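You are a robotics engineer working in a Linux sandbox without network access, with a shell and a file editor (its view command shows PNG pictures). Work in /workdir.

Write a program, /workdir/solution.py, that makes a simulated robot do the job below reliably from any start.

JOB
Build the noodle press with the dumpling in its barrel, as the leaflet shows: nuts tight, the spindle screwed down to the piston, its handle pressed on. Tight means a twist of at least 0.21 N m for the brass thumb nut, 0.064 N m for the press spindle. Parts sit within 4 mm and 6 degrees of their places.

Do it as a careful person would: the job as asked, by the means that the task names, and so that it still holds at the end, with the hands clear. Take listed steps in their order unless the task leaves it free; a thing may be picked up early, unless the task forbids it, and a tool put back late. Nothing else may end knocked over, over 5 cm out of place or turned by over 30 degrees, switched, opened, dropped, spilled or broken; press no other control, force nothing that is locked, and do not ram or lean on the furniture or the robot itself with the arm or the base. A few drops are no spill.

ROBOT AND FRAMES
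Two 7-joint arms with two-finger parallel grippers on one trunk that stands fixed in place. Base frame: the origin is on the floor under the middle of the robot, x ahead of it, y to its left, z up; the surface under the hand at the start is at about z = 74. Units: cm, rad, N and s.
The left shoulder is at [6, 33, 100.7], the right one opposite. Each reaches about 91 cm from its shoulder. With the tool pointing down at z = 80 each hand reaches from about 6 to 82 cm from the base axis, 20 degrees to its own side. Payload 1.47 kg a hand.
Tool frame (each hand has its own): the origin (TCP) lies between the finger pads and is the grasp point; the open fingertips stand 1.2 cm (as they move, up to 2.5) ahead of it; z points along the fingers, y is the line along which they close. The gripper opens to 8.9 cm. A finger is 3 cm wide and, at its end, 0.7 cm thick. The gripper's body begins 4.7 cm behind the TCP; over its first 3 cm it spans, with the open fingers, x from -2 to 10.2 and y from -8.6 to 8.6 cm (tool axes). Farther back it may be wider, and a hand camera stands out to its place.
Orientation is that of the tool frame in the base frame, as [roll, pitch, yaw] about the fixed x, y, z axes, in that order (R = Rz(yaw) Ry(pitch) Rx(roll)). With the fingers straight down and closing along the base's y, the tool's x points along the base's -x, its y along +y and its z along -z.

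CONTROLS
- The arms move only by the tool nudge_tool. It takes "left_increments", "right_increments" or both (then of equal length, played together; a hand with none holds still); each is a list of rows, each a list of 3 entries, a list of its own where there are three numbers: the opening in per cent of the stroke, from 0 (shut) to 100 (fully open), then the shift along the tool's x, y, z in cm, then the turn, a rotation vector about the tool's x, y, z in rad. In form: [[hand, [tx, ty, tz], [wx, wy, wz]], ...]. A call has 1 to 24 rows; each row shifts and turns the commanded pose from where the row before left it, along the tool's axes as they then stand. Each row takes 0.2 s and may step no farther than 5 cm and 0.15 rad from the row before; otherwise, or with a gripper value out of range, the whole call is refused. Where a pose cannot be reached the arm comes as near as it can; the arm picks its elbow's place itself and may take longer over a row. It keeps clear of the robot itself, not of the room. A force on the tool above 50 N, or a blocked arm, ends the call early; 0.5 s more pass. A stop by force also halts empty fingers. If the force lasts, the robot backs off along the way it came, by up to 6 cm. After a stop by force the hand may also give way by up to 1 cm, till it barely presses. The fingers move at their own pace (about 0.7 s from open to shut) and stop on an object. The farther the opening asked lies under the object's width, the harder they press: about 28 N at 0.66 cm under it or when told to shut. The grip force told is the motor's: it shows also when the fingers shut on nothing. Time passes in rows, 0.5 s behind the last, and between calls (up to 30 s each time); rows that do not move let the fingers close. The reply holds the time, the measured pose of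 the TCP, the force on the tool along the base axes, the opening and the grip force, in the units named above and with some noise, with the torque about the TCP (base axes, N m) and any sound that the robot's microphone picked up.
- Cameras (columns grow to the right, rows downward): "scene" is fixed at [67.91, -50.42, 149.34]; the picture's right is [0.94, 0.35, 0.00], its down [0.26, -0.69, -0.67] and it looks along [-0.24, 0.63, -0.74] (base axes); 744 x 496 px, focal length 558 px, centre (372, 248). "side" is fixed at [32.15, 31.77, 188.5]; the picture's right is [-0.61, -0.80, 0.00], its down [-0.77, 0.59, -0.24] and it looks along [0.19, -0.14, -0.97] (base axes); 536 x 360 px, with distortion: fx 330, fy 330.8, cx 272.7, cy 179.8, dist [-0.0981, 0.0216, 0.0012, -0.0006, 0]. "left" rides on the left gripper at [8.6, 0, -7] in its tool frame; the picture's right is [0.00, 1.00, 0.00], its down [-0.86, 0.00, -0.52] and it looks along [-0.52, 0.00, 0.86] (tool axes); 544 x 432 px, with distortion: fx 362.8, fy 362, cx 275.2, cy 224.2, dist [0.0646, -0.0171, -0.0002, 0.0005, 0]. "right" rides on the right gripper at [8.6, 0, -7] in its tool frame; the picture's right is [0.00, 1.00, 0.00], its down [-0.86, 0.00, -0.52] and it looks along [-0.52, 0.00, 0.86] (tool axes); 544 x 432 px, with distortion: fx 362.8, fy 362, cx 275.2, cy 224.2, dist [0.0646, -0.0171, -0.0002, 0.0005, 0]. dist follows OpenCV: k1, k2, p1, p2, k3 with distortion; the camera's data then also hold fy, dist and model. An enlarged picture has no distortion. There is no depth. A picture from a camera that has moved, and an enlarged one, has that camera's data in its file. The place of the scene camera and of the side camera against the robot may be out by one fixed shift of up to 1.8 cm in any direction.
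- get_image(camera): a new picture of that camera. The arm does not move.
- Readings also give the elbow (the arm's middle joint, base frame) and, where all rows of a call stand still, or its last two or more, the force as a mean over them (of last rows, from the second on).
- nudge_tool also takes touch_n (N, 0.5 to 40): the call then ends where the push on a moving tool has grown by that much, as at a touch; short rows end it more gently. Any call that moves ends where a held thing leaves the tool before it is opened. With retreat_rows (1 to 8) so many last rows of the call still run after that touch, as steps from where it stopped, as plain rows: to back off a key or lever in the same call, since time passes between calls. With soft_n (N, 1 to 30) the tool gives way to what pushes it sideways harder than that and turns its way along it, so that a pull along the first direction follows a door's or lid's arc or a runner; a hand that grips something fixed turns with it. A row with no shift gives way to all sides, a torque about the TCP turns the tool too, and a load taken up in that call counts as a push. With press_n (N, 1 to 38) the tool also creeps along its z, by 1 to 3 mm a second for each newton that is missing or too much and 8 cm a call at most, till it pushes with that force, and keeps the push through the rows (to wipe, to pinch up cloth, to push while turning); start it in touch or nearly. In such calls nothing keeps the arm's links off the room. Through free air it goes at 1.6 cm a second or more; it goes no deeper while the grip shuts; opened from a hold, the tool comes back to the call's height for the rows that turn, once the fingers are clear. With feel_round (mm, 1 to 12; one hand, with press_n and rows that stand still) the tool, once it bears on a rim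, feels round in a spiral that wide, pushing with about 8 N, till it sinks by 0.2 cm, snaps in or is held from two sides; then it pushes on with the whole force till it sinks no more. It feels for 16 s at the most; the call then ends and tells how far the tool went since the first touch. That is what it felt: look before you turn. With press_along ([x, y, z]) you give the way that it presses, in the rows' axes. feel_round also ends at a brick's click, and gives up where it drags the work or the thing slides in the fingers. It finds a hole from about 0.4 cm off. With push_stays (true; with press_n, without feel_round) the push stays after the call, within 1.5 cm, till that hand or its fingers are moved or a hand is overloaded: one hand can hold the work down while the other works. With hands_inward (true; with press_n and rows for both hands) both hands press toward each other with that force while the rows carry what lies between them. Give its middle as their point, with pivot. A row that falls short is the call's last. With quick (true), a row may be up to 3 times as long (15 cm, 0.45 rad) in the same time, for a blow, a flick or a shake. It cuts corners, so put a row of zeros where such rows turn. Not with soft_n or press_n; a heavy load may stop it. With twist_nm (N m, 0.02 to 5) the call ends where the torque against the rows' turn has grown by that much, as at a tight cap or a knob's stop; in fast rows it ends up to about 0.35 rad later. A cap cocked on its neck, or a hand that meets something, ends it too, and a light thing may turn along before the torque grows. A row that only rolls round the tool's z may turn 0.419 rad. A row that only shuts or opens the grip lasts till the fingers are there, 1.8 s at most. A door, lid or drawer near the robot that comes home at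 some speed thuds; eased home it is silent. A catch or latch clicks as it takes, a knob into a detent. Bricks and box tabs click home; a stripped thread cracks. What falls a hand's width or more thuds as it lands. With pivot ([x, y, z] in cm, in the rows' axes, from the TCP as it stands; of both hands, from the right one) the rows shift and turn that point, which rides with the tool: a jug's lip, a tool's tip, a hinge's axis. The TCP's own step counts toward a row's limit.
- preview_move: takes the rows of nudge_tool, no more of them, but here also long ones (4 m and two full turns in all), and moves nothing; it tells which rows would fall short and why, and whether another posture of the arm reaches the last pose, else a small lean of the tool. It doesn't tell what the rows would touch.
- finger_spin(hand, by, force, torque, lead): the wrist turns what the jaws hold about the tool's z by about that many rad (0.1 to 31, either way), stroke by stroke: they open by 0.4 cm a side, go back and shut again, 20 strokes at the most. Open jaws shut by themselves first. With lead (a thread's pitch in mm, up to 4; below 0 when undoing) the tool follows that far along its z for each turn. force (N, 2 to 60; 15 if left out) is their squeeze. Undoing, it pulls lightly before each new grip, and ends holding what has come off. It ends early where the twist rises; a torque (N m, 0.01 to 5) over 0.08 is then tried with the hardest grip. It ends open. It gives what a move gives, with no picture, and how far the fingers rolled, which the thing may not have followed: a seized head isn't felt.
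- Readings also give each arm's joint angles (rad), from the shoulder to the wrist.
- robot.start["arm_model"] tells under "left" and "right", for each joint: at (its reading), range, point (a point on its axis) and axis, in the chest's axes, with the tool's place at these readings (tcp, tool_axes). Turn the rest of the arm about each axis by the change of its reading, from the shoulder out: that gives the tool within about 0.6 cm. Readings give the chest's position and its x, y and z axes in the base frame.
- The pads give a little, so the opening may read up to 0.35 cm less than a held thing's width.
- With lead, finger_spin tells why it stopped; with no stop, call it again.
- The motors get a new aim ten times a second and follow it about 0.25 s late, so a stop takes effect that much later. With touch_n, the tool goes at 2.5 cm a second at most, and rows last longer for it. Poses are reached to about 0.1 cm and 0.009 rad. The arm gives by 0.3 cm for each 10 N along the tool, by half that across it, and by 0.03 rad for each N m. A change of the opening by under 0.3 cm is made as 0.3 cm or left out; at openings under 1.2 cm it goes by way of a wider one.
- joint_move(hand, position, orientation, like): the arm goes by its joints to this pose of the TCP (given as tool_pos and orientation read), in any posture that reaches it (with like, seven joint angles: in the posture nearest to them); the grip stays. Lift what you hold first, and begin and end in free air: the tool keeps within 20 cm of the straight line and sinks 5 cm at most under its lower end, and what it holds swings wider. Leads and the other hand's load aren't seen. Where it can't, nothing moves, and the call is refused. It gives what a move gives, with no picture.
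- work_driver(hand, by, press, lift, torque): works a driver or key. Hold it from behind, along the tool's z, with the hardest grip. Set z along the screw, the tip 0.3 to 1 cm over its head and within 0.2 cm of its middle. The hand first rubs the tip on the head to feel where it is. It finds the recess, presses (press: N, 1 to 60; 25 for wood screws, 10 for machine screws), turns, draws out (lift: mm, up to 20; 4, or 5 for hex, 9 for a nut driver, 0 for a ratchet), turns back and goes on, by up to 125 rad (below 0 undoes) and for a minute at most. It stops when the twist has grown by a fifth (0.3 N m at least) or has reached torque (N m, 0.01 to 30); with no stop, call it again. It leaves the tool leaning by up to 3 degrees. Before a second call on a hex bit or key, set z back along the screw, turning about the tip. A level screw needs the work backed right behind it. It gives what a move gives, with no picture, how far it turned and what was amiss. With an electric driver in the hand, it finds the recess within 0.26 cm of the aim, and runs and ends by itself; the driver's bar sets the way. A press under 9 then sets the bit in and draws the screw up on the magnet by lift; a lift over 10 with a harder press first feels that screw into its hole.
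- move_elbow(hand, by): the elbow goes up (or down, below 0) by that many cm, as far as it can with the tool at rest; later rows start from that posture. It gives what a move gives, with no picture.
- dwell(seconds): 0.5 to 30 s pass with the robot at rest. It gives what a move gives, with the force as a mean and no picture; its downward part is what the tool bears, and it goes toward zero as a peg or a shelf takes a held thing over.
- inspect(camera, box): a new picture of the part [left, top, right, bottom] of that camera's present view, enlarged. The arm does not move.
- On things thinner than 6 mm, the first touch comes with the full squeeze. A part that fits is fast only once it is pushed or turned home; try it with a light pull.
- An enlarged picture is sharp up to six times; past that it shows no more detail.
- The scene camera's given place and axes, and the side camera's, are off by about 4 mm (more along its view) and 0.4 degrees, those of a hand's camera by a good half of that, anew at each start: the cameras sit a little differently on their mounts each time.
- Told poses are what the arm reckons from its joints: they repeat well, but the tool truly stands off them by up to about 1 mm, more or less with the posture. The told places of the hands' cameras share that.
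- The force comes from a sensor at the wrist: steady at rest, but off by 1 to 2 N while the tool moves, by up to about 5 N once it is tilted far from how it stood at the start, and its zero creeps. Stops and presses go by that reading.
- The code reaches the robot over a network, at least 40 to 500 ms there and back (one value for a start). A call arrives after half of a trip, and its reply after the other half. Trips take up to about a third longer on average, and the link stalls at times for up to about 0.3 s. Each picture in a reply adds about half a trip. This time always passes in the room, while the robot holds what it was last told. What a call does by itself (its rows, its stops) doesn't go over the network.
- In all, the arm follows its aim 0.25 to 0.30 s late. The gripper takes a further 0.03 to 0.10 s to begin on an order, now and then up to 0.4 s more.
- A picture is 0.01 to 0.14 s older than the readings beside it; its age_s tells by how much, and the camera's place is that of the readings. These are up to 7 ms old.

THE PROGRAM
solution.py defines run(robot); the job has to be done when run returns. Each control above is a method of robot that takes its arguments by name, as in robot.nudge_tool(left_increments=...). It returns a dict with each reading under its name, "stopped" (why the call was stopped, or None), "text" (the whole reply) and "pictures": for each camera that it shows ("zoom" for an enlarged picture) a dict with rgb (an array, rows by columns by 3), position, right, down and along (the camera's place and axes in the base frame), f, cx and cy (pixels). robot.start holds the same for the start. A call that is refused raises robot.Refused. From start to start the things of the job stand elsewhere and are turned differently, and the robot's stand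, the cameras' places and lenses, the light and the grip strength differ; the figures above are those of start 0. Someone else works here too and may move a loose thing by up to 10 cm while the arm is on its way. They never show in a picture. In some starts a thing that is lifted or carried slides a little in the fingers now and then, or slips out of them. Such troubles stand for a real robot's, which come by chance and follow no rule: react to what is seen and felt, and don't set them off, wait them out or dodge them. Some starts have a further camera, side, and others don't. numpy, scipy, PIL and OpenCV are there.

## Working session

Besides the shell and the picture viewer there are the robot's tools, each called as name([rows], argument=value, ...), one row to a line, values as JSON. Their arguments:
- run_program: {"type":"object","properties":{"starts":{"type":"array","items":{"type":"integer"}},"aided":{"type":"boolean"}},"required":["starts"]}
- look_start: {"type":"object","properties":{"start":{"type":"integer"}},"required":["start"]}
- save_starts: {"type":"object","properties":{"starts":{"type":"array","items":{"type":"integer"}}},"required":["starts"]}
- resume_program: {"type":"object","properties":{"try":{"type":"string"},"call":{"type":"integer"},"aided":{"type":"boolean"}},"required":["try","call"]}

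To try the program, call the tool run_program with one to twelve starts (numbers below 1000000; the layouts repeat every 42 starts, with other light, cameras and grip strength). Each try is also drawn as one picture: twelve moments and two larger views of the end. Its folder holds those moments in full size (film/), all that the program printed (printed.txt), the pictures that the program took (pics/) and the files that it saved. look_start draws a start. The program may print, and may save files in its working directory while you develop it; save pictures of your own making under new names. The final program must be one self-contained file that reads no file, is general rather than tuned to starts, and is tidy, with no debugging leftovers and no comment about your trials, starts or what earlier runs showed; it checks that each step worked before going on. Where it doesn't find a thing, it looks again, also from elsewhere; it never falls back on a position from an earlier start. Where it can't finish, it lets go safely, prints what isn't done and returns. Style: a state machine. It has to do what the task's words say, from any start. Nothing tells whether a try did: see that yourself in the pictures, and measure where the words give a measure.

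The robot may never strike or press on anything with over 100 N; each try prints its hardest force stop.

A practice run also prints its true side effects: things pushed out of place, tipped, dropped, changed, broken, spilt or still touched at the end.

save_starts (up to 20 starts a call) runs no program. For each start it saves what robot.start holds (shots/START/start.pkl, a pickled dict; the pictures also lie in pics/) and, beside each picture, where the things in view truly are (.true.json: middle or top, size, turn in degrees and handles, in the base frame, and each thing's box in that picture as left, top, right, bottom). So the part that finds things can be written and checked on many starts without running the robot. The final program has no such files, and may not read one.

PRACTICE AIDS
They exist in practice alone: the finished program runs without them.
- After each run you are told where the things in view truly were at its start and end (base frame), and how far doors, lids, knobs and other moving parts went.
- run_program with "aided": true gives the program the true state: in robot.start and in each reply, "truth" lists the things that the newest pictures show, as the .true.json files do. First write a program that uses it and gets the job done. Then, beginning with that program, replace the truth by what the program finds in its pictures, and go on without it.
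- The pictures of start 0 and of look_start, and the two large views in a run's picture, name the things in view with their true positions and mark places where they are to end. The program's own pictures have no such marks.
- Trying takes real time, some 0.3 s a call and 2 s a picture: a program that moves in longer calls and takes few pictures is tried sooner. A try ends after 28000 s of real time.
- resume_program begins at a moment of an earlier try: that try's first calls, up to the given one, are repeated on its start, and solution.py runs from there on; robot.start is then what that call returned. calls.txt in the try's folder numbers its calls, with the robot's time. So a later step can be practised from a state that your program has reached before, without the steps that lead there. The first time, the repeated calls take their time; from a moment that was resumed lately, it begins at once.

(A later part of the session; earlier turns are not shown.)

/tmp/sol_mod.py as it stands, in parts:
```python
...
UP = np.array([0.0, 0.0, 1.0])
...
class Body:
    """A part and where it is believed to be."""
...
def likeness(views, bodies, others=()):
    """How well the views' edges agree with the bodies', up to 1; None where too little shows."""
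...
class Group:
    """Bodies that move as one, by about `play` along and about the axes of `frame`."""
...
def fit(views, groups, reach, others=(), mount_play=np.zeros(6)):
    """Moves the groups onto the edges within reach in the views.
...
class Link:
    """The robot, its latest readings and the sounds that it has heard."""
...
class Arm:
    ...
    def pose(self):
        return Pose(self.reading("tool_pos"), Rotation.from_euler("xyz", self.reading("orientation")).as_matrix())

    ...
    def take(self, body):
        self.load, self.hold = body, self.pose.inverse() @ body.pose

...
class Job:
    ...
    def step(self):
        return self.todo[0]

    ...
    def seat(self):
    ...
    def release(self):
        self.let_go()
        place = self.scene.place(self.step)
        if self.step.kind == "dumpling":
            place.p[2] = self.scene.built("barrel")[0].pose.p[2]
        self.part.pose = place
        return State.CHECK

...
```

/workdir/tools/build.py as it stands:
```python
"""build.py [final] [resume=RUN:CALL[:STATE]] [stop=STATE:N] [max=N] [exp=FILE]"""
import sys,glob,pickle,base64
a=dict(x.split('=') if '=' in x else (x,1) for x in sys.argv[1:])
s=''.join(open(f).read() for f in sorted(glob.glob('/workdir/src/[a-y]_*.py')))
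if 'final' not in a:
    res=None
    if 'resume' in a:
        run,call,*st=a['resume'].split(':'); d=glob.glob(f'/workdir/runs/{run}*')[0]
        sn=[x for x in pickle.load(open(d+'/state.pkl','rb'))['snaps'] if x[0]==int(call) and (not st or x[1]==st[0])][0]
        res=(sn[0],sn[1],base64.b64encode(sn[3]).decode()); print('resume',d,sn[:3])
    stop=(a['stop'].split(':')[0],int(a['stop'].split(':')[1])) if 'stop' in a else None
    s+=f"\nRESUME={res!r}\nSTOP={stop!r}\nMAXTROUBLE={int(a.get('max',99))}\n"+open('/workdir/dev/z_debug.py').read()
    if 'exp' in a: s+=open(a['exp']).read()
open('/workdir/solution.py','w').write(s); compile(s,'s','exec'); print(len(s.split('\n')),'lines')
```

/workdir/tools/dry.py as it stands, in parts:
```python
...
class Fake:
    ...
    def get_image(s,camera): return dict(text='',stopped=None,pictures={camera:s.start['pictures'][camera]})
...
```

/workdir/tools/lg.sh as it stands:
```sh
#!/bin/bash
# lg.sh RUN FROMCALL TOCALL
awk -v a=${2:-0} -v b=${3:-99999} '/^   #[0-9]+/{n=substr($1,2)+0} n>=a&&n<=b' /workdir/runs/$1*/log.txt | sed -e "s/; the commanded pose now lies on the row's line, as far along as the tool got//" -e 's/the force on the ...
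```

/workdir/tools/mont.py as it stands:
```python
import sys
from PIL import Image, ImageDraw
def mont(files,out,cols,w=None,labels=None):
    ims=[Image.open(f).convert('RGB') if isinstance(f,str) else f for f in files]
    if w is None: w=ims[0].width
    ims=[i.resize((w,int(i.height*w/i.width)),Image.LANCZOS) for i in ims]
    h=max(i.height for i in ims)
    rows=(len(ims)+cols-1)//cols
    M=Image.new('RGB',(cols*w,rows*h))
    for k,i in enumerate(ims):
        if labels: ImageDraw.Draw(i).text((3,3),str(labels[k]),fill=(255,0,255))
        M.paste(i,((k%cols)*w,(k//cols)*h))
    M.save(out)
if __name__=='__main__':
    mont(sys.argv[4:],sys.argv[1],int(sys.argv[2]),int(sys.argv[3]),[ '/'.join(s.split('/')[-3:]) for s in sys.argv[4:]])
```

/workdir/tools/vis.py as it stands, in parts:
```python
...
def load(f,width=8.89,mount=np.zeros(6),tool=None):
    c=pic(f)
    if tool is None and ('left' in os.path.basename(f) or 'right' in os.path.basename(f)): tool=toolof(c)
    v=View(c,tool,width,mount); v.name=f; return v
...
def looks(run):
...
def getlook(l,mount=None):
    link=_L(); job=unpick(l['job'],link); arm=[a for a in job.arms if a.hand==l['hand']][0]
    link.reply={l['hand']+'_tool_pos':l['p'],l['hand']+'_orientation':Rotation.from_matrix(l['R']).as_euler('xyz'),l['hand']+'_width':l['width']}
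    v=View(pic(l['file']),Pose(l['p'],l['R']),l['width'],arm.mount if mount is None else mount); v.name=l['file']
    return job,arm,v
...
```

```bash
cd /workdir; cat > /tmp/a.py <<'E'
import sys; sys.path.insert(0,'/workdir/tools')
from vis import *
np.set_printoptions(precision=2)
for run,only in (('030_start3',('leg',)),('030_start0',None),('030_start25',('leg','sleeve','spindle','barrel','piston'))):
    L=looks(run); ns=list(L)
    for i,n in enumerate(ns):
        l=L[n]
        if l['state']!='ALIGN' or L[ns[i-1]]['state']=='ALIGN': continue
        job,arm,v=getlook(l)
        if only and job.step.kind not in only: continue
        out=[]; t=time.time()
        for s in np.arange(0,2.6,0.5):
            b=Body(arm.load.kind,arm.load.pose+-s*UP)
            fit([v],[Group([b],[.2,.1,.15,.003,.02,.003],arm.pose)],0.4,job.scene.press)
            out.append(f"{arm.load.pose.p[2]-b.pose.p[2]:5.2f}:{likeness([v],[b],job.scene.press) or 0:.2f}")
        print(run[9:],n,f"{job.step.kind:9}",job.plan.take.lean,' '.join(out),round(time.time()-t,1))
E
python3 /tmp/a.py
cat > /tmp/exp.py <<'E'

def experiment(job):
    c0=Link.call
    def c(self,control,**k):
        r=c0(self,control,**k)
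        t=self.robot.get_image(camera='scene')['truth']
        print(control,k.get('touch_n',''),r['clock'],r['left_tool_pos'],r['left_ft_force'],[(x['centre'],x['yaw']) for x in t if 'foot' in x['name'] or ('leg' in x['name'] and x['centre'][1]>15)])
        return r
    Link.call=c
    job.seat(); job.release()
E
python3 tools/build.py resume=030_start13:59 exp=/tmp/exp.py; sed -n 57,60p runs/030_start13/calls.txt
```

```text
3 57 leg       15 -0.02:0.73  0.46:0.66  0.97:0.55  1.48:0.43  1.96:0.35  2.46:0.17 0.1
3 78 leg       15  0.02:0.63  0.51:0.54  0.98:0.48  1.49:0.42  2.10:0.28  2.47:0.29 0.1
3 99 leg       15 -0.01:0.51  0.48:0.57  0.96:0.59  1.52:0.61  1.97:0.59  2.51:0.58 0.1
0 38 dish      1  0.20:0.81  0.21:0.80  0.97:0.05  1.78:-0.08  1.94:-0.08  2.45:-0.18 0.1
0 58 leg       15 -0.04:0.77  0.46:0.77  1.00:0.57  1.46:0.43  2.03:0.34  2.51:0.33 0.1
0 79 leg       15 -0.00:0.62  0.46:0.62  0.98:0.49  1.45:0.43  1.95:0.15  2.47:0.15 0.1
0 101 leg       15 -0.00:0.56  0.52:0.45  1.06:0.37  1.55:0.30  2.01:0.11  2.52:0.07 0.1
0 124 plate     0  0.07:0.85  0.09:0.85  0.86:0.42  1.47:0.20  1.64:0.19  2.50:0.10 0.1
0 145 cup       0  0.14:0.74  0.18:0.76  0.92:0.46  1.57:0.16  1.98:0.13  2.39:0.15 0.1
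0 168 barrel    15  0.12:0.83  0.14:0.83  0.66:0.49  1.42:0.28  1.97:0.25  2.47:0.20 0.1
0 198 dumpling  0  0.16:0.54  0.58:0.49  1.00:-0.01  1.43:-0.05  1.98:0.01  2.62:0.06 0.1
0 218 piston    0  0.12:0.78  0.19:0.78  1.16:0.38  1.41:0.40  2.04:0.18  2.50:0.21 0.1
0 239 sleeve    0  0.03:0.79  0.39:0.38  1.00:0.31  1.51:0.12  2.01:0.06  2.52:0.03 0.1
0 260 sleeve    0  0.05:0.80  0.52:0.27  1.06:0.22  1.53:0.08  2.05:0.01  2.55:-0.03 0.1
0 281 sleeve    15  0.05:0.81  0.53:0.50  1.00:0.24  1.64:0.22  2.07:0.18  2.53:0.13 0.1
0 303 yoke      0 -0.03:0.78 -0.01:0.79  0.99:0.18  1.36:0.13  2.02:-0.01  2.51:-0.03 0.2
0 323 nut       0 -0.01:0.44  0.57:0.38  0.92:0.32  1.56:0.12  2.00:0.23  2.54:0.07 0.1
0 395 nut       0  0.14:0.60  0.61:0.33  0.99:0.32  1.41:0.12  1.95:0.03  2.47:-0.05 0.1
0 474 nut       0  0.14:0.59  0.63:0.37  0.94:0.34  1.42:0.17  2.01:0.04  2.48:-0.11 0.1
0 554 spindle   40 -0.04:0.77  0.31:0.75  0.91:0.61  1.45:0.56  1.99:0.58  2.47:0.55 0.1
0 615 handle    0 -0.10:0.54  0.02:0.53  1.08:0.07  1.52:0.10  2.16:0.09  2.54:0.20 0.1
25 60 leg       40  0.10:0.64  0.49:0.62  1.04:0.63  1.51:0.62  2.07:0.52  2.54:0.52 0.1
25 81 leg       30  0.00:0.45  0.55:0.40  1.03:0.40  1.55:0.42  2.02:0.37  2.53:0.30 0.1
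25 104 leg       15 -0.00:0.60  0.48:0.55  1.01:0.40  1.50:0.38  1.95:0.14  2.46:0.15 0.1
25 185 barrel    0  0.05:0.86  0.13:0.85  1.01:0.22  1.61:0.16  2.11:0.13  2.45:0.11 0.1
25 255 piston    25  0.07:0.79  0.35:0.78  0.83:0.73  1.53:0.56  1.99:0.55  2.51:0.53 0.1
25 278 sleeve    15  0.01:0.71  0.20:0.71  0.97:0.03  1.50:0.10  1.95:0.17  2.48:0.11 0.1
25 304 sleeve    30 -0.00:0.62  0.35:0.61  0.94:0.35  1.47:0.17  1.99:0.07  2.55:0.08 0.1
25 328 sleeve    15  0.02:0.74  0.52:0.48  0.93:0.37  1.63:0.20  1.99:0.20  2.51:0.17 0.1
25 684 spindle   30  0.05:0.50  0.23:0.50  0.86:0.43  1.51:0.37  2.02:0.35  2.54:0.35 0.1
resume /workdir/runs/030_start13 (59, 'SEAT', 'leg')
1625 lines
57 133.4 s get_image
58 135.3 s nudge_tool
59 135.6 s get_image
60 136.9 s nudge_tool
```

resume_program(try="030_start13", call=59, aided=true)

```text
start 13: the program ran to its end; ended at 152 s after 12 calls; force stops 0; side effects: none; picture: runs/031_start13/film.png
truly, at the start (base frame, cm): cast iron press foot middle [55.5, 24.9, 75.6], turned -87.0 degrees; catch dish middle [44.7, 46.6, 75.2], turned -92.0 degrees; three-cornered plate middle [46.9, 67.0, 74.8], turned -92.0 degrees; three-armed yoke middle [62.4, 66.4, 75.4], turned -92.0 degrees; press leg middle [67.2, 6.5, 84.4], turned -90.0 degrees; brass sleeve middle [57.7, 6.5, 79.1], turned -90.0 degrees; press leg middle [67.2, -1.0, 84.4], turned -90.0 degrees; brass sleeve middle [57.7, -1.0, 79.1], turned -90.0 degrees; press leg middle [67.2, -8.5, 84.4], turned -90.0 degrees; brass sleeve middle [57.7, -8.5, 79.1], turned -90.0 degrees; holed die cup middle [55.7, 45.1, 75.6], turned -92.0 degrees; press barrel middle [57.7, -18.0, 77.5], turned -90.0 degrees; rice dumpling middle [43.7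, -18.0, 76.1], turned -90.0 degrees; press piston middle [49.2, -8.5, 77.0], turned -90.0 degrees; brass thumb nut middle [42.2, 6.5, 75.1], turned -90.0 degrees; brass thumb nut middle [42.2, -1.0, 75.1], turned -90.0 degrees
truly, at the end (base frame, cm): cast iron press foot middle [55.5, 24.9, 75.6], turned -87.0 degrees; catch dish middle [55.6, 24.9, 76.2], turned -74.0 degrees; three-cornered plate middle [46.9, 67.0, 74.8], turned -92.0 degrees; three-armed yoke middle [62.4, 66.4, 75.4], turned -92.0 degrees; press leg middle [62.7, 25.3, 85.4], turned -87.0 degrees; brass sleeve middle [57.7, 6.5, 79.1], turned -90.0 degrees; press leg middle [67.2, -1.0, 84.4], turned -90.0 degrees; brass sleeve middle [57.7, -1.0, 79.1], turned -90.0 degrees; press leg middle [67.2, -8.5, 84.4], turned -90.0 degrees; brass sleeve middle [57.7, -8.5, 79.1], turned -90.0 degrees; holed die cup middle [55.7, 45.1, 75.6], turned -92.0 degrees; press barrel middle [57.7, -18.0, 77.5], turned -90.0 degrees; rice dumpling middle [43.7, -18.0, 76.1], turned -90.0 degrees; press piston middle [49.2, -8.5, 77.0], turned -90.0 degrees; brass thumb nut middle [42.2, 6.5, 75.1], turned -90.0 degrees; brass thumb nut middle [42.2, -1.0, 75.1], turned -90.0 degrees
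nudge_tool  136.9 [62.43, 25.48, 94.3] [0.1, 0.1, -2.0] [([55.5, 24.9, 75.6], -87.0), ([62.6, 25.4, 87.6], -87.0)]
nudge_tool 5 141.2 [62.5, 25.39, 92.62] [0.1, -0.1, -1.7] [([55.5, 24.9, 75.6], -87.0), ([62.7, 25.3, 86.0], -87.0)]
nudge_tool 14 145.3 [62.75, 25.34, 92.07] [-1.5, 0.1, 9.7] [([55.5, 24.9, 75.6], -87.0), ([62.9, 25.2, 85.5], -87.0)]
nudge_tool  147.7 [62.75, 25.33, 92.06] [0.2, 0.0, -0.4] [([55.5, 24.9, 75.6], -87.0), ([62.7, 25.3, 85.5], -87.0)]
nudge_tool  150.1 [60.58, 26.38, 99.64] [0.1, 0.1, -0.4] [([55.5, 24.9, 75.6], -87.0), ([62.7, 25.3, 85.4], -87.0)]
nudge_tool  151.4 [60.75, 26.35, 100.48] [0.3, 0.3, -0.6] [([55.5, 24.9, 75.6], -87.0), ([62.7, 25.3, 85.4], -87.0)]
```

```bash
cd /workdir; grep "^SCREW\|^CHOOSE nut\|^CHOOSE sp\|^CHOOSE han\|^FINISH" runs/030_start25/log.txt runs/030_start7/log.txt | cut -d: -f2 | paste - - - - - -; for s in 25 7 0; do grep "twist" runs/030_start$s/log.txt | grep "stopped" | sed -e 's/ q\[[^]]*\]//' -e 's/  */ /g' -e 's/: the torque grew.*//' | cut -c1-150; done; n=$(grep "^SCREW" runs/030_start25/log.txt | head -1 | awk '{print $4}'); tools/lg.sh 030_start25 $((n+5)) $((n+20)) | cut -c1-150; grep "verdict\|^CHECK" runs/030_start25/log.txt runs/030_start7/log.txt | cut -d: -f2 | paste - - | sed -e 's/array//' -e 's/  */ /g' -e 's/\([0-9]\.[0-9][0-9]\)[0-9]*/\1/g' -e 's/call [0-9]* t [0-9]*//' -e 's/verdict//' -e 's/CHECK//' | paste - -
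```

```text
CHOOSE nut call 361 t 651 	SCREW nut call 382 t 679 	CHOOSE nut call 514 t 938 	SCREW nut call 534 t 965 	CHOOSE nut call 593 t 1077 	SCREW nut call 614 t 1111 
CHOOSE spindle call 673 t 1224 	SCREW spindle call 694 t 1257 	CHOOSE handle call 773 t 1458 	FINISH  call 802 t 1512 	CHOOSE nut call 307 t 520 	SCREW nut call 327 t 546 
CHOOSE nut call 385 t 656 	SCREW nut call 406 t 694 	CHOOSE nut call 465 t 805 	SCREW nut call 485 t 831 	CHOOSE spindle call 545 t 946 	SCREW spindle call 566 t 978 
CHOOSE handle call 607 t 1058 	FINISH  call 630 t 1108 				
 #508 [930.9] L nudge 11 {'twist_nm': 0.33} p[73.01 10.01 97.26] f[-0.9 -0.1 -0.2] t[-0.06 -0.02 -0.05] w2.77 g28.2 stopped in row 4 (left hand)
 #512 [935.8] L nudge 11 {'twist_nm': 0.33} p[72.95 10.03 97.32] f[-0.4 -0.5 0. ] t[-0.04 -0.04 -0.06] w2.72 g27.8 stopped in row 4 (left hand)
 #585 [1068.2] L nudge 24 {'twist_nm': 0.33} p[62.6 16.36 97.03] f[1.2 0.7 0.2] t[ 0.01 -0.08 -0.24] w2.72 g27.8 stopped in row 12 (left hand)
 #591 [1075.1] L nudge 24 {'twist_nm': 0.33} p[62.48 16.4 96.88] f[ 0.4 0.7 -0.3] t[-0.03 -0.03 -0.25] w2.69 g27.7 stopped in row 5 (left hand)
 #665 [1214.8] L nudge 24 {'twist_nm': 0.33} p[62.57 3.83 97. ] f[ 0.9 -0.2 0. ] t[-0.03 -0.05 -0.24] w2.72 g27.3 stopped in row 12 (left hand)
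 #671 [1221.4] L nudge 24 {'twist_nm': 0.33} p[62.54 3.86 97.03] f[ 1. -0.1 -0.1] t[ 0. -0.06 -0.26] w2.72 g28.3 stopped in row 4 (left hand)
 #726 [1345.8] L nudge 19 {'twist_nm': 0.2} p[ 65.96 9.9 101.05] f[ 0. -0.6 -0.9] t[ 0.01 -0.05 -0.01] w2.88 g27.9 stopped in row 3 (left hand)
 #755 [1419.7] L nudge 19 {'twist_nm': 0.2} p[ 66.12 10.05 100.28] f[ 1.3 0. -0.6] t[ 0. 0.05 -0.07] w2.97 g28.9 stopped in row 3 (left hand)
 #767 [1449.5] L nudge 19 {'twist_nm': 0.2} p[65.92 10.15 99.98] f[0.4 0.4 0.1] t[-0.07 -0.11 -0.11] w2.88 g28.4 stopped in row 10 (left hand)
 #771 [1455.0] L nudge 19 {'twist_nm': 0.2} p[66.16 10.08 99.97] f[ 2. 0.7 -0.8] t[-0.07 0.01 -0.1 ] w2.97 g27.9 stopped in row 3 (left hand)
 #377 [646.8] L nudge 24 {'twist_nm': 0.33} p[58.24 19.98 97.06] f[-0.4 0.7 0.3] t[ 0.01 0.03 -0.28] w2.72 g27.8 stopped in row 16 (left hand)
 #383 [653.4] L nudge 24 {'twist_nm': 0.33} p[58.27 19.86 97.02] f[-0.8 0.4 0.4] t[-0.03 0.06 -0.23] w2.72 g27.6 stopped in row 3 (left hand)
 #457 [796.2] L nudge 24 {'twist_nm': 0.33} p[47.41 26.16 97.05] f[-0.7 -0.4 1.1] t[ 0.05 0.03 -0.11] w2.72 g27.6 stopped in row 11 (left hand)
 #463 [802.9] L nudge 24 {'twist_nm': 0.33} p[47.56 26. 97.08] f[-0.5 -1.1 0.1] t[-0.05 0.12 -0.09] w2.72 g28.1 stopped in row 3 (left hand)
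 #537 [936.7] R nudge 24 {'twist_nm': 0.33} p[47.31 13.91 97.06] f[0.9 1.3 1. ] t[-0.18 0. -0.24] w2.72 g27.4 stopped in row 12 (right hand)
 #543 [943.5] R nudge 24 {'twist_nm': 0.33} p[47.32 13.92 97.1 ] f[-0.1 0.9 1.5] t[-0.12 -0.01 -0.2 ] w2.72 g28.1 stopped in row 4 (right hand)
 #599 [1047.3] L nudge 18 {'twist_nm': 0.2} p[ 51.08 20.11 100.31] f[2. 0.4 0. ] t[ 0.14 0.12 -0.12] w2.95 g27.8 stopped in row 16 (left hand)
 #605 [1055.2] L nudge 18 {'twist_nm': 0.2} p[ 51.11 19.82 100.35] f[ 0.7 -1.7 0.1] t[0.14 0.06 0.05] w2.92 g27.8 stopped in row 3 (left hand)
 #377 [675.1] L nudge 19 {'twist_nm': 0.33} p[68.31 24.96 97.02] f[ 0.5 0.4 -0.2] t[ 0.05 0.08 -0.25] w2.74 g28.2 stopped in row 19 (left hand)
 #383 [683.4] L nudge 24 {'twist_nm': 0.33} p[68.4 25.03 97.06] f[-1.1 0. 0.3] t[-0.05 -0.02 -0.07] w2.74 g28.0 stopped in row 3 (left hand)
 #456 [821.6] L nudge 24 {'twist_nm': 0.33} p[57.51 31.12 97. ] f[ 0.5 -0.8 1. ] t[ 0.07 0.07 -0.31] w2.74 g27.2 stopped in row 15 (left hand)
 #462 [828.8] L nudge 24 {'twist_nm': 0.33} p[57.58 31.29 96.99] f[2.4 0.4 0.3] t[ 0.06 -0.03 -0.11] w2.74 g27.7 stopped in row 4 (left hand)
 #535 [970.1] L nudge 24 {'twist_nm': 0.33} p[57.6 18.76 97.14] f[0.1 0.8 1.1] t[ 0.04 -0.03 -0.16] w2.74 g28.2 stopped in row 12 (left hand)
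 #541 [977.5] L nudge 24 {'twist_nm': 0.33} p[57.64 18.7 96.99] f[-0.2 1.1 1.5] t[ 0.03 0.07 -0.25] w2.74 g27.7 stopped in row 5 (left hand)
 #596 [1078.6] L nudge 18 {'twist_nm': 0.2} p[ 61.21 25.02 100.25] f[2.1 0.5 0.9] t[ 0.09 0.14 -0.1 ] w2.89 g27.6 stopped in row 17 (left hand)
 #602 [1086.2] L nudge 18 {'twist_nm': 0.2} p[ 61.12 25.15 100.33] f[-0.9 1.5 0.5] t[ 0.01 0.01 -0.03] w3.0 g27.4 stopped in row 3 (left hand)
 #387 [687.6] L nudge 1 p[72.99 10. 98.09] f[0.1 -0.5 -0.4] t[0.02 -0.05 -0.01] w2.8 g27.9 q[0.15 0.84 0.7] 
 #388 [691.2] L nudge 11 {twist_nm: 0.33} p[73.15 10.42 98.06] f[0.3 0.9 3.2] t[-0.14 -0.08 0.02] w2.8 g28.1 q[0.43 0.82 -0.65] 
 #389 [692.2] L nudge 1 p[73.07 10.33 97.83] f[-0.2 0.6 -0.3] t[-0.08 -0.04 0.] w4.4 g0.0 q[0.43 0.84 -0.64] 
 #390 [694.8] L nudge 10 p[73.06 10.04 98.06] f[-0.5 0.4 -0.4] t[-0.03 -0.09 -0.02] w4.4 g0.0 q[0.12 0.82 0.68] 
 #391 [696.0] L nudge 1 p[73.06 10.01 98.06] f[0.1 -0.2 -0.5] t[-0.02 -0.08 -0.01] w2.69 g27.5 q[0.12 0.82 0.68] 
 #392 [698.8] L nudge 11 {twist_nm: 0.33} p[73.14 10.39 98.03] f[1.1 -0.6 2.7] t[-0.11 -0.06 0.03] w2.69 g27.6 q[0.45 0.83 -0.63] 
 #393 [699.8] L nudge 1 p[73.07 10.42 97.83] f[0. 0.5 -0.3] t[-0.08 -0.01 -0.01] w4.45 g0.2 q[0.45 0.83 -0.64] 
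 #394 [702.7] L nudge 11 p[73.05 9.99 97.96] f[-0.2 0.4 -0.8] t[-0.04 -0.05 -0.02] w4.45 g0.1 q[0.14 0.84 0.7] 
 #395 [704.2] L nudge 1 p[73.05 9.99 97.97] f[0. 0.1 -0.7] t[-0.03 -0.08 -0.01] w2.8 g27.6 q[0.14 0.84 0.7] 
 #396 [707.0] L nudge 11 {twist_nm: 0.33} p[73.11 10.34 97.92] f[1.4 0.2 2.2] t[-0.07 -0.04 0.] w2.8 g28.0 q[0.42 0.82 -0.65] 
 #397 [708.0] L nudge 1 p[73.1 10.41 97.78] f[-0.2 0.5 -0.4] t[-0.08 -0.04 -0.01] w4.4 g0.1 q[0.42 0.81 -0.65] 
 #398 [710.9] L nudge 11 p[73.03 9.99 98.05] f[-0.1 0.5 -1.1] t[-0.06 -0.06 -0.01] w4.4 g0.2 q[0.12 0.82 0.69] 
 #399 [712.1] L nudge 1 p[73. 9.95 98.01] f[0.2 0.4 -0.5] t[-0.05 -0.04 -0.01] w2.72 g27.8 q[0.12 0.83 0.69] 
 #400 [714.9] L nudge 11 {twist_nm: 0.33} p[73.17 10.38 97.97] f[0.1 -0.2 2.9] t[-0.15 -0.06 0.01] w2.72 g28.7 q[0.45 0.81 -0.64] 
 #401 [715.9] L nudge 1 p[73.15 10.35 97.78] f[-0.1 0.7 -0.2] t[-0.1 -0.03 -0.01] w4.45 g0.0 q[0.45 0.82 -0.64] 
 #402 [718.8] L nudge 11 p[73. 10.07 97.98] f[-0.4 0.1 -0.5] t[0. -0.09 0.] w4.45 g0.1 q[0.14 0.85 0.7] 
 dish  	  ([0.87, 0.83], ([0.06, 0.23, 0.1 ]), 0.01)	 leg  	  ([0.56, 0.69], ([-0. , -0.01, 0.2 ]), 0.00)
 leg  	  ([0.83, 0.55], ([0.03, 0.01, 0.04]), 0.00)	 leg  	  ([0.58, 0.47], ([-0.01, -0.01, 0.03]), 0.00)
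 plate  	  ([0.86, 0.85], ([ 0.03, -0.02, 0.05]), 0.00)	 cup  	  ([0.71, 0.59], ([ 0.05, -0.12, 0.16]), 0.00)
 barrel  	  ([0.76, 0.67], ([-0.01, -0.05, -0.04]), 0.01)	 dumpling  	  ([0.88, 0.83], ([ 0.11, 0.04, -0.05]), 0.00)
 piston  	  ([0.67, 0.58], ([ 0.16, -0.05, 0.09]), 0.01)	 sleeve  	  ([0.56, 0.57], ([-0.11, 0.09, 0. ]), 0.02)
 sleeve  	  ([0.74, 0.50], ([-0.11, -0.05, 0.11]), 0.01)	 sleeve  	  ([0.72, 0.67], ([-0.09, -0.05, -0.14]), 0.00)
 yoke  	  ([0.63, 0.69], ([-0.01, 0.02, 0.06]), 0.01)	 nut  	  ([0.57, 0.54], ([ 0. , -0. , -0.07]), 0.00)
 nut  	  ([0.68, 0.62], ([ 0.05, 0.03, -0.06]), 0.03)	 nut  	  ([0.49, 0.85], ([-0.02, -0.18, 0.2 ]), 0.02)
 spindle  	  ([0.74, 0.70], ([ 0.02, 0.02, -0. ]), 0.00)	 handle  	  ([0.58, 0.54], ([-0.01, 0. , 0.24]), 0.03)
 dish  	  ([0.87, 0.88], ([0.06, 0.26, 0.04]), 0.01)	 leg  	  ([0.68, 0.64], ([-0.04, 0.02, -0.02]), 0.00)
 leg  	  ([0.65, 0.59], ([-0.02, 0.04, -0. ]), 0.00)	 leg  	  ([0.60, 0.64], ([-0.01, -0.02, 0. ]), 0.00)
 plate  	  ([0.89, 0.88], ([-0.03, -0.03, 0.02]), 0.00)	 cup  	  ([0.71, 0.81], ([ 0.02, -0.15, 0.15]), 0.01)
 barrel  	  ([0.83, 0.77], ([-0.04, -0.13, -0.03]), 0.00)	 dumpling  	  ([0.83, 0.76], ([-0.01, -0.08, -0.01]), 0.00)
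 piston  	  ([0.68, 0.63], ([ 0.09, 0.02, -0.07]), 0.00)	 sleeve  	  ([0.59, 0.71], ([-0.03, -0.04, -0.1 ]), 0.00)
 sleeve  	  ([0.63, 0.59], ([-0.02, 0. , -0.02]), 0.00)	 sleeve  	  ([0.46, 0.59], ([-0.14, -0.04, -0.11]), 0.00)
 yoke  	  ([0.69, 0.62], ([-0. , -0.01, 0.08]), 0.01)	 nut  	  ([0.50, 0.57], ([-0.07, 0.03, 0. ]), 0.00)
 nut  	  ([0.72, 0.67], ([0.01, 0. , 0.02]), 0.03)	 nut  	  ([0.56, 0.86], ([-0.1 , 0.05, -0.04]), 0.00)
 spindle  	  ([0.68, 0.76], ([0.03, 0.01, 0.07]), 0.00)	 handle  	  ([0.57, 0.51], ([-0.01, -0.15, 0.33]), 0.03)
```

```bash
cd /workdir && wc -l src/*.py dev/*.py && cat src/a_geometry.py src/b_parts.py
```

```text
   196 src/a_geometry.py
   117 src/b_parts.py
   352 src/c_vision.py
   166 src/d_arm.py
   233 src/e_plan.py
   455 src/f_job.py
    42 dev/base0.py
    98 dev/base1.py
    20 dev/t1.py
    28 dev/t10.py
     7 dev/t11.py
    25 dev/t12.py
    21 dev/t13.py
    19 dev/t14.py
    11 dev/t15.py
    21 dev/t16.py
    43 dev/t2.py
    14 dev/t3.py
    32 dev/t4.py
    17 dev/t5.py
    12 dev/t6.py
    22 dev/t7.py
    12 dev/t8.py
    28 dev/t9.py
    91 dev/z_debug.py
  2082 total
"""Builds the noodle press from the parts on the two trays, in the leaflet's order.

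Parts are found by fitting their drawn shapes to the edges in the hand cameras' pictures.
Lengths are in cm, angles in rad, forces in N and twists in N m.
"""
import copy
import enum
import functools
import itertools
import math
import re
from dataclasses import dataclass

import cv2
import numpy as np
from scipy.spatial.transform import Rotation

# ---------------------------------------------------------------------------- geometry

UP = np.array([0.0, 0.0, 1.0])
THIRD = 2 * math.pi / 3
rad = math.radians
norm = np.linalg.norm


def rot(vector):
    return Rotation.from_rotvec(vector).as_matrix()


def rotvec(matrix):
    return Rotation.from_matrix(matrix).as_rotvec()


def wrap(angle, period=2 * math.pi):
    return (angle + period / 2) % period - period / 2


def polar(radius, angle, z=0.0):
    return np.array([radius * math.cos(angle), radius * math.sin(angle), z])


def heading(vector):
    return math.atan2(vector[1], vector[0])


class Pose:
    """A place p and a turn R; `a @ b` chains two poses and `a(points)` maps points."""

    def __init__(self, p=(0, 0, 0), R=None):
        self.p = np.array(p, float)
        self.R = np.eye(3) if R is None else R

    def __matmul__(self, other):
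        return Pose(self.p + self.R @ other.p, self.R @ other.R)

    def __call__(self, points):
        return np.asarray(points) @ self.R.T + self.p

    def __add__(self, shift):
        return Pose(self.p + shift, self.R)

    def local(self, points):
        return (np.asarray(points) - self.p) @ self.R

    def inverse(self):
        return Pose(-self.R.T @ self.p, self.R.T)

    @property
    def yaw(self):
        return math.atan2(self.R[1, 0] - self.R[0, 1], self.R[0, 0] + self.R[1, 1])

    @property
    def tilt(self):
        return math.acos(min(1.0, max(-1.0, self.R[2, 2])))


def upright(p=(0, 0, 0), yaw=0.0):
    return Pose(p, rot(yaw * UP))


def tool_axes(facing, lean=0.0, roll=0.0):
    """Fingers down, the camera on the side `facing`, then leant that way and rolled sideways."""
    return rot(facing * UP) @ rot([roll, 0, 0]) @ rot([0, -lean, 0]) @ np.diag([1.0, -1, -1])


class Prism:
    """A convex polygon, grown by a radius that changes with height: (z, radius) pairs."""

    def __init__(self, profile, corners=((0, 0),), pose=None, hole=False):
        self.z, self.r = np.array(profile, float).T
        self.corners = np.array(corners, float)[:, :2]
        self.pose = pose or Pose()
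        self.hole = hole

    def distance(self, points):
        """Roughly the distance of points from the surface, below zero inside."""
        points = self.pose.local(points)
        x, y, z = points[..., 0], points[..., 1], points[..., 2]
        if len(self.corners) == 1:
            across = np.hypot(x - self.corners[0, 0], y - self.corners[0, 1])
        else:
            across, inside = np.inf, len(self.corners) > 2
            for a, b in zip(self.corners, np.roll(self.corners, -1, 0)):
                (ex, ey), dx, dy = b - a, x - a[0], y - a[1]
                t = np.clip((dx * ex + dy * ey) / (ex * ex + ey * ey), 0, 1)
                across = np.minimum(across, np.hypot(dx - t * ex, dy - t * ey))
                inside = inside & (ex * dy > ey * dx)
            across = np.where(inside, -across, across)
        ends = np.maximum(self.z[0] - z, z - self.z[-1]) - (0.1 if self.hole else 0)
        return np.maximum(across - np.interp(z, self.z, self.r), ends)

    def ring(self, z, radius, spacing):
        """Points round the prism at one height, and the tangents there."""
        def middles(length, least=0):
            count = max(least, round(length / spacing))
            return (np.arange(count) + 0.5) / max(count, 1)

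        points, angles = [], []
        after = np.roll(self.corners, -1, 0)
        bend = 2 * math.pi / len(self.corners)
        for a, b in zip(self.corners, after):
            normal = heading(b - a) - math.pi / 2
            run = middles(norm(b - a), 2 if norm(b - a) else 0)
            arc = middles(radius * bend, round(bend * 1.3) if radius else 0)
            points += [a + run[:, None] * (b - a), np.tile(b, (len(arc), 1))]
            angles += [np.full(len(run), normal), normal + bend * arc]
        angles = np.concatenate(angles)
        cos, sin, zero = np.cos(angles), np.sin(angles), np.zeros(len(angles))
        points = np.c_[np.concatenate(points) + radius * np.c_[cos, sin], zero + z]
        return self.pose(points), np.c_[-sin, cos, zero] @ self.pose.R.T

    def flanks(self, eye, spacing):
        """Points on the outline of a round prism's side as seen from eye, and the tangents."""
        eye = self.pose.local(eye) - [*self.corners[0], 0]
        for z0, z1, r0, r1 in zip(self.z, self.z[1:], self.r, self.r[1:]):
            if len(self.corners) > 1 or self.hole or z1 - z0 < spacing / 2:
                continue
            slope = (r1 - r0) / (z1 - z0)
            cosine = (r0 + slope * (eye[2] - z0)) / (norm(eye[:2]) + 1e-9)
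            count = round((z1 - z0) / spacing + 0.5)
            t = ((np.arange(count) + 0.5) / count)[:, None]
            for side in (-1, 1) if abs(cosine) < 1 else ():
                angle = heading(eye) + side * math.acos(cosine)
                a, b = polar(r0, angle, z0), polar(r1, angle, z1)
                points = a + t * (b - a) + [*self.corners[0], 0]
                yield self.pose(points), np.tile(self.pose.R @ (b - a) / norm(b - a), (count, 1))


class Shape:
    """Prisms less the holes in them.

    It looks the same after a turn by period (0: after any turn). Of a smooth shape only the
    outline shows as an edge.
    """

    def __init__(self, *prisms, period=0.0, smooth=False):
        self.prisms, self.period, self.smooth = prisms, period, smooth
        skin, rings = [], []
        for prism in prisms:
            levels = np.union1d(prism.z[[0, -1]], np.arange(prism.z[0], prism.z[-1], 0.8))
            skin += [prism.ring(z, np.interp(z, prism.z, prism.r), 0.8)[0] for z in levels]
            for z, radius in zip(prism.z, prism.r):
                points, tangents = prism.ring(z, radius, 0.2 + 0.04 * (radius + np.ptp(prism.corners)))
                solids = [other for other in prisms if other is not prism and not (other.hole or prism.hole)]
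                free = np.ones(len(points), bool)
                for other in solids:
                    free &= other.distance(points + (0.01 if z < prism.z[-1] else -0.01) * UP) > 0
                rings.append((points[free], tangents[free]))
        self.skin, self.rings = np.concatenate(skin), rings
        self.height = self.skin[:, 2].max()
        self.radius = norm(self.skin[:, :2], axis=1).max()
        self.middle = self.height / 2 * UP

    def distance(self, points):
        distance = np.inf
        for prism in self.prisms:
            own = prism.distance(points)
            distance = np.maximum(distance, -own) if prism.hole else np.minimum(distance, own)
        return distance

    def hides(self, points, eye, through=False):
        """Which points the shape hides from eye (with through: also which it stands behind)."""
        rays = eye - points
        rays /= norm(rays, axis=1, keepdims=True)
        steps = np.r_[0.06:0.7:0.12, 0.8:4:0.25, 4:max(self.height, self.radius) + 4:0.5]
        steps = np.r_[steps, -steps[:16]] if through else steps
        return self.distance(points[:, None] + steps[:, None] * rays[:, None]).min(1) < -0.012

    def edges(self, eye):
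        """Points on the edges that show from eye, and their tangents, in the shape's frame."""
        found = self.rings + [flank for prism in self.prisms for flank in prism.flanks(eye, 0.4)]
        points, tangents = (np.concatenate(each) for each in zip(*found))
        rays = eye - points
        seen = np.abs((rays * tangents).sum(1)) < 0.9 * norm(rays, axis=1) + (np.abs(tangents[:, 2]) > 0.9) * 99
        seen &= (np.abs(self.distance(points)) < 0.03) & ~self.hides(points, eye, self.smooth)
        return points[seen], tangents[seen]


# ------------------------------------------------------------------------------- parts

TABLE = 74.0        # height of the table's top
TRAY = 74.4         # height of the trays' floors
RIM = 75.4          # height of the trays' rims
LEG_CIRCLE = 7.2    # from the press's axis to its legs
DISH_WALL = 0.64    # how far from its axis the fingers lie on the dish's wall
CORNERS = [polar(LEG_CIRCLE, k * THIRD) for k in range(3)]


def tube(radius, z0, z1, **rest):
    return Prism([(z0, radius), (z1, radius)], **rest)


def square(side):
    return [polar(side / math.sqrt(2), (k + 0.5) * math.pi / 2) for k in range(4)]


SHAPES = {
    "foot": Shape(
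        Prism([(0, 9.8), (1.0, 9.8), (1.4, 9.3)]), tube(4.8, 1.4, 1.7), tube(4.42, 1.6, 1.7, hole=True),
        *[tube(1.4, 1.4, 3.2, corners=[c]) for c in CORNERS],
        *[tube(0, 0.5, 3.2, corners=square(1.02), pose=upright(c, heading(c)), hole=True) for c in CORNERS],
        period=THIRD),
    "dish": Shape(Prism([(0, 4.2), (1.7, 5.2)]), Prism([(0.25, 4.0), (1.7, 5.05)], hole=True)),
    "leg": Shape(
        tube(0, 0, 1.7, corners=square(1.0)), tube(0.83, 1.7, 7.68), Prism([(7.68, 0.39), (19.9, 0.39)])),
    "plate": Shape(
        tube(1.6, 0, 0.8, corners=CORNERS), tube(3.07, 0, 0.8, hole=True),
        *[tube(0.44, 0, 0.8, corners=[c], hole=True) for c in CORNERS], period=THIRD),
    "cup": Shape(tube(3.01, 0, 2.38), tube(3.49, 0.8, 1.0), tube(2.74, 0.42, 2.38, hole=True)),
    "barrel": Shape(tube(2.68, 0, 6.18), tube(2.39, 0, 6.18, hole=True)),
    "dumpling": Shape(
        Prism([(0, 1.3), (0.1, 1.7), (0.4, 2.0), (0.8, 2.1), (2.6, 2.1), (3.0, 2.0), (3.3, 1.7), (3.4, 1.3)]),
        smooth=True),
    "piston": Shape(tube(2.3, 0, 1.2), tube(0.79, 1.2, 5.15)),
    "sleeve": Shape(tube(0.79, 0, 9.48), tube(0.44, 0, 9.48, hole=True)),
    "yoke": Shape(
        *[tube(1.25, 0, 0.8, corners=[(0, 0, 0), c]) for c in CORNERS], tube(1.68, 0, 1.95),
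        tube(0.7, 0, 1.95, hole=True), *[tube(0.44, 0, 0.8, corners=[c], hole=True) for c in CORNERS],
        period=THIRD),
    "nut": Shape(tube(1.35, 0, 1.38), tube(0.41, 0, 1.38, hole=True)),
    "spindle": Shape(tube(0.65, 0, 6.05), tube(1.46, 6.05, 7.25), tube(0.49, 7.25, 8.5)),
    "handle": Shape(
        tube(1.08, 0, 2.47),
        *[tube(radius, start, end, pose=Pose(1.75 * UP, rot([side * math.pi / 2, 0, 0])))
          for side in (-1, 1) for radius, start, end in ((0.37, 0.5, 3.1), (0.78, 3.0, 7.5))],
        period=math.pi),
    "holder": Shape(tube(1.3, 0, 2.0)),
}


@dataclass(eq=False)
class Body:
    """A part and where it is believed to be."""
    kind: str
    pose: Pose

    @property
    def shape(self):
        return SHAPES[self.kind]

    @property
    def middle(self):
        return self.pose(self.shape.middle)

    @property
    def top(self):
        return self.pose(self.shape.height * UP)

    @property
    def skin(self):
        return self.pose(self.shape.skin)


@dataclass
class Thread:
    home: float     # height of the part's underside above the table when it is tight
    pitch: float
    twist: float    # what it is tightened to


@dataclass
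class Step:
    """One picture of the leaflet."""
    kind: str
    guide: str              # the part that it goes on or in
    seat: float             # height of its underside above the table where it is let go
    entry: float            # how far it slides along its guide on the way there
    width: float            # between the pads
    opening: float          # of the fingers as they come and go
    tips: float             # height of the lowest fingertip above its underside
    leans: tuple = (0,)     # of the hand that holds it, in degrees
    push: float = 8.0       # that seats it
    count: int = 1
    thread: Thread = None


LEAFLET = [
    Step("dish", "foot", 1.4, 0.6, 0.5, 1.6, 0.85, (1, -1), push=4),
    Step("leg", "foot", 1.5, 1.7, 0.8, 3.0, 13.7, (0, 15, 30, 40), push=14, count=3),
    Step("plate", "leg", 9.2, 12.2, 2.54, 3.5, 0.15),
    Step("cup", "plate", 9.2, 0.8, 6.04, 7.8, 1.15, (0, 15, -15)),
    Step("barrel", "cup", 9.6, 2.0, 5.35, 7.3, 3.2, (0, 15, -15, 30)),
    Step("dumpling", "barrel", 14.2, 1.6, 4.2, 5.8, 1.8, (0, 15, -15, 30), push=0),
    Step("piston", "barrel", 13.0, 2.8, 1.6, 3.5, 3.1, (0, 15, -15, 25), push=3),
    Step("sleeve", "leg", 10.0, 11.4, 1.58, 3.5, 6.0, (0, 15, 30, 40), count=3),
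    Step("yoke", "leg", 19.5, 1.9, 3.38, 5.0, 0.95, (0, 8, -8)),
    Step("nut", "leg", 21.0, 0.4, 2.77, 4.4, 0.3, (0, 10, -10, 20), push=4, count=3,
         thread=Thread(20.3, 0.125, 0.33)),
    Step("spindle", "yoke", 20.3, 1.2, 2.89, 4.6, 5.0, (0, 15, 30, 40), push=4,
         thread=Thread(18.2, 0.35, 0.2)),
    Step("handle", "spindle", 25.5, 1.2, 2.2, 4.0, 0.9, (0, 10, -10, 20, -20), push=19),
]
STEPS = {step.kind: step for step in LEAFLET}
```

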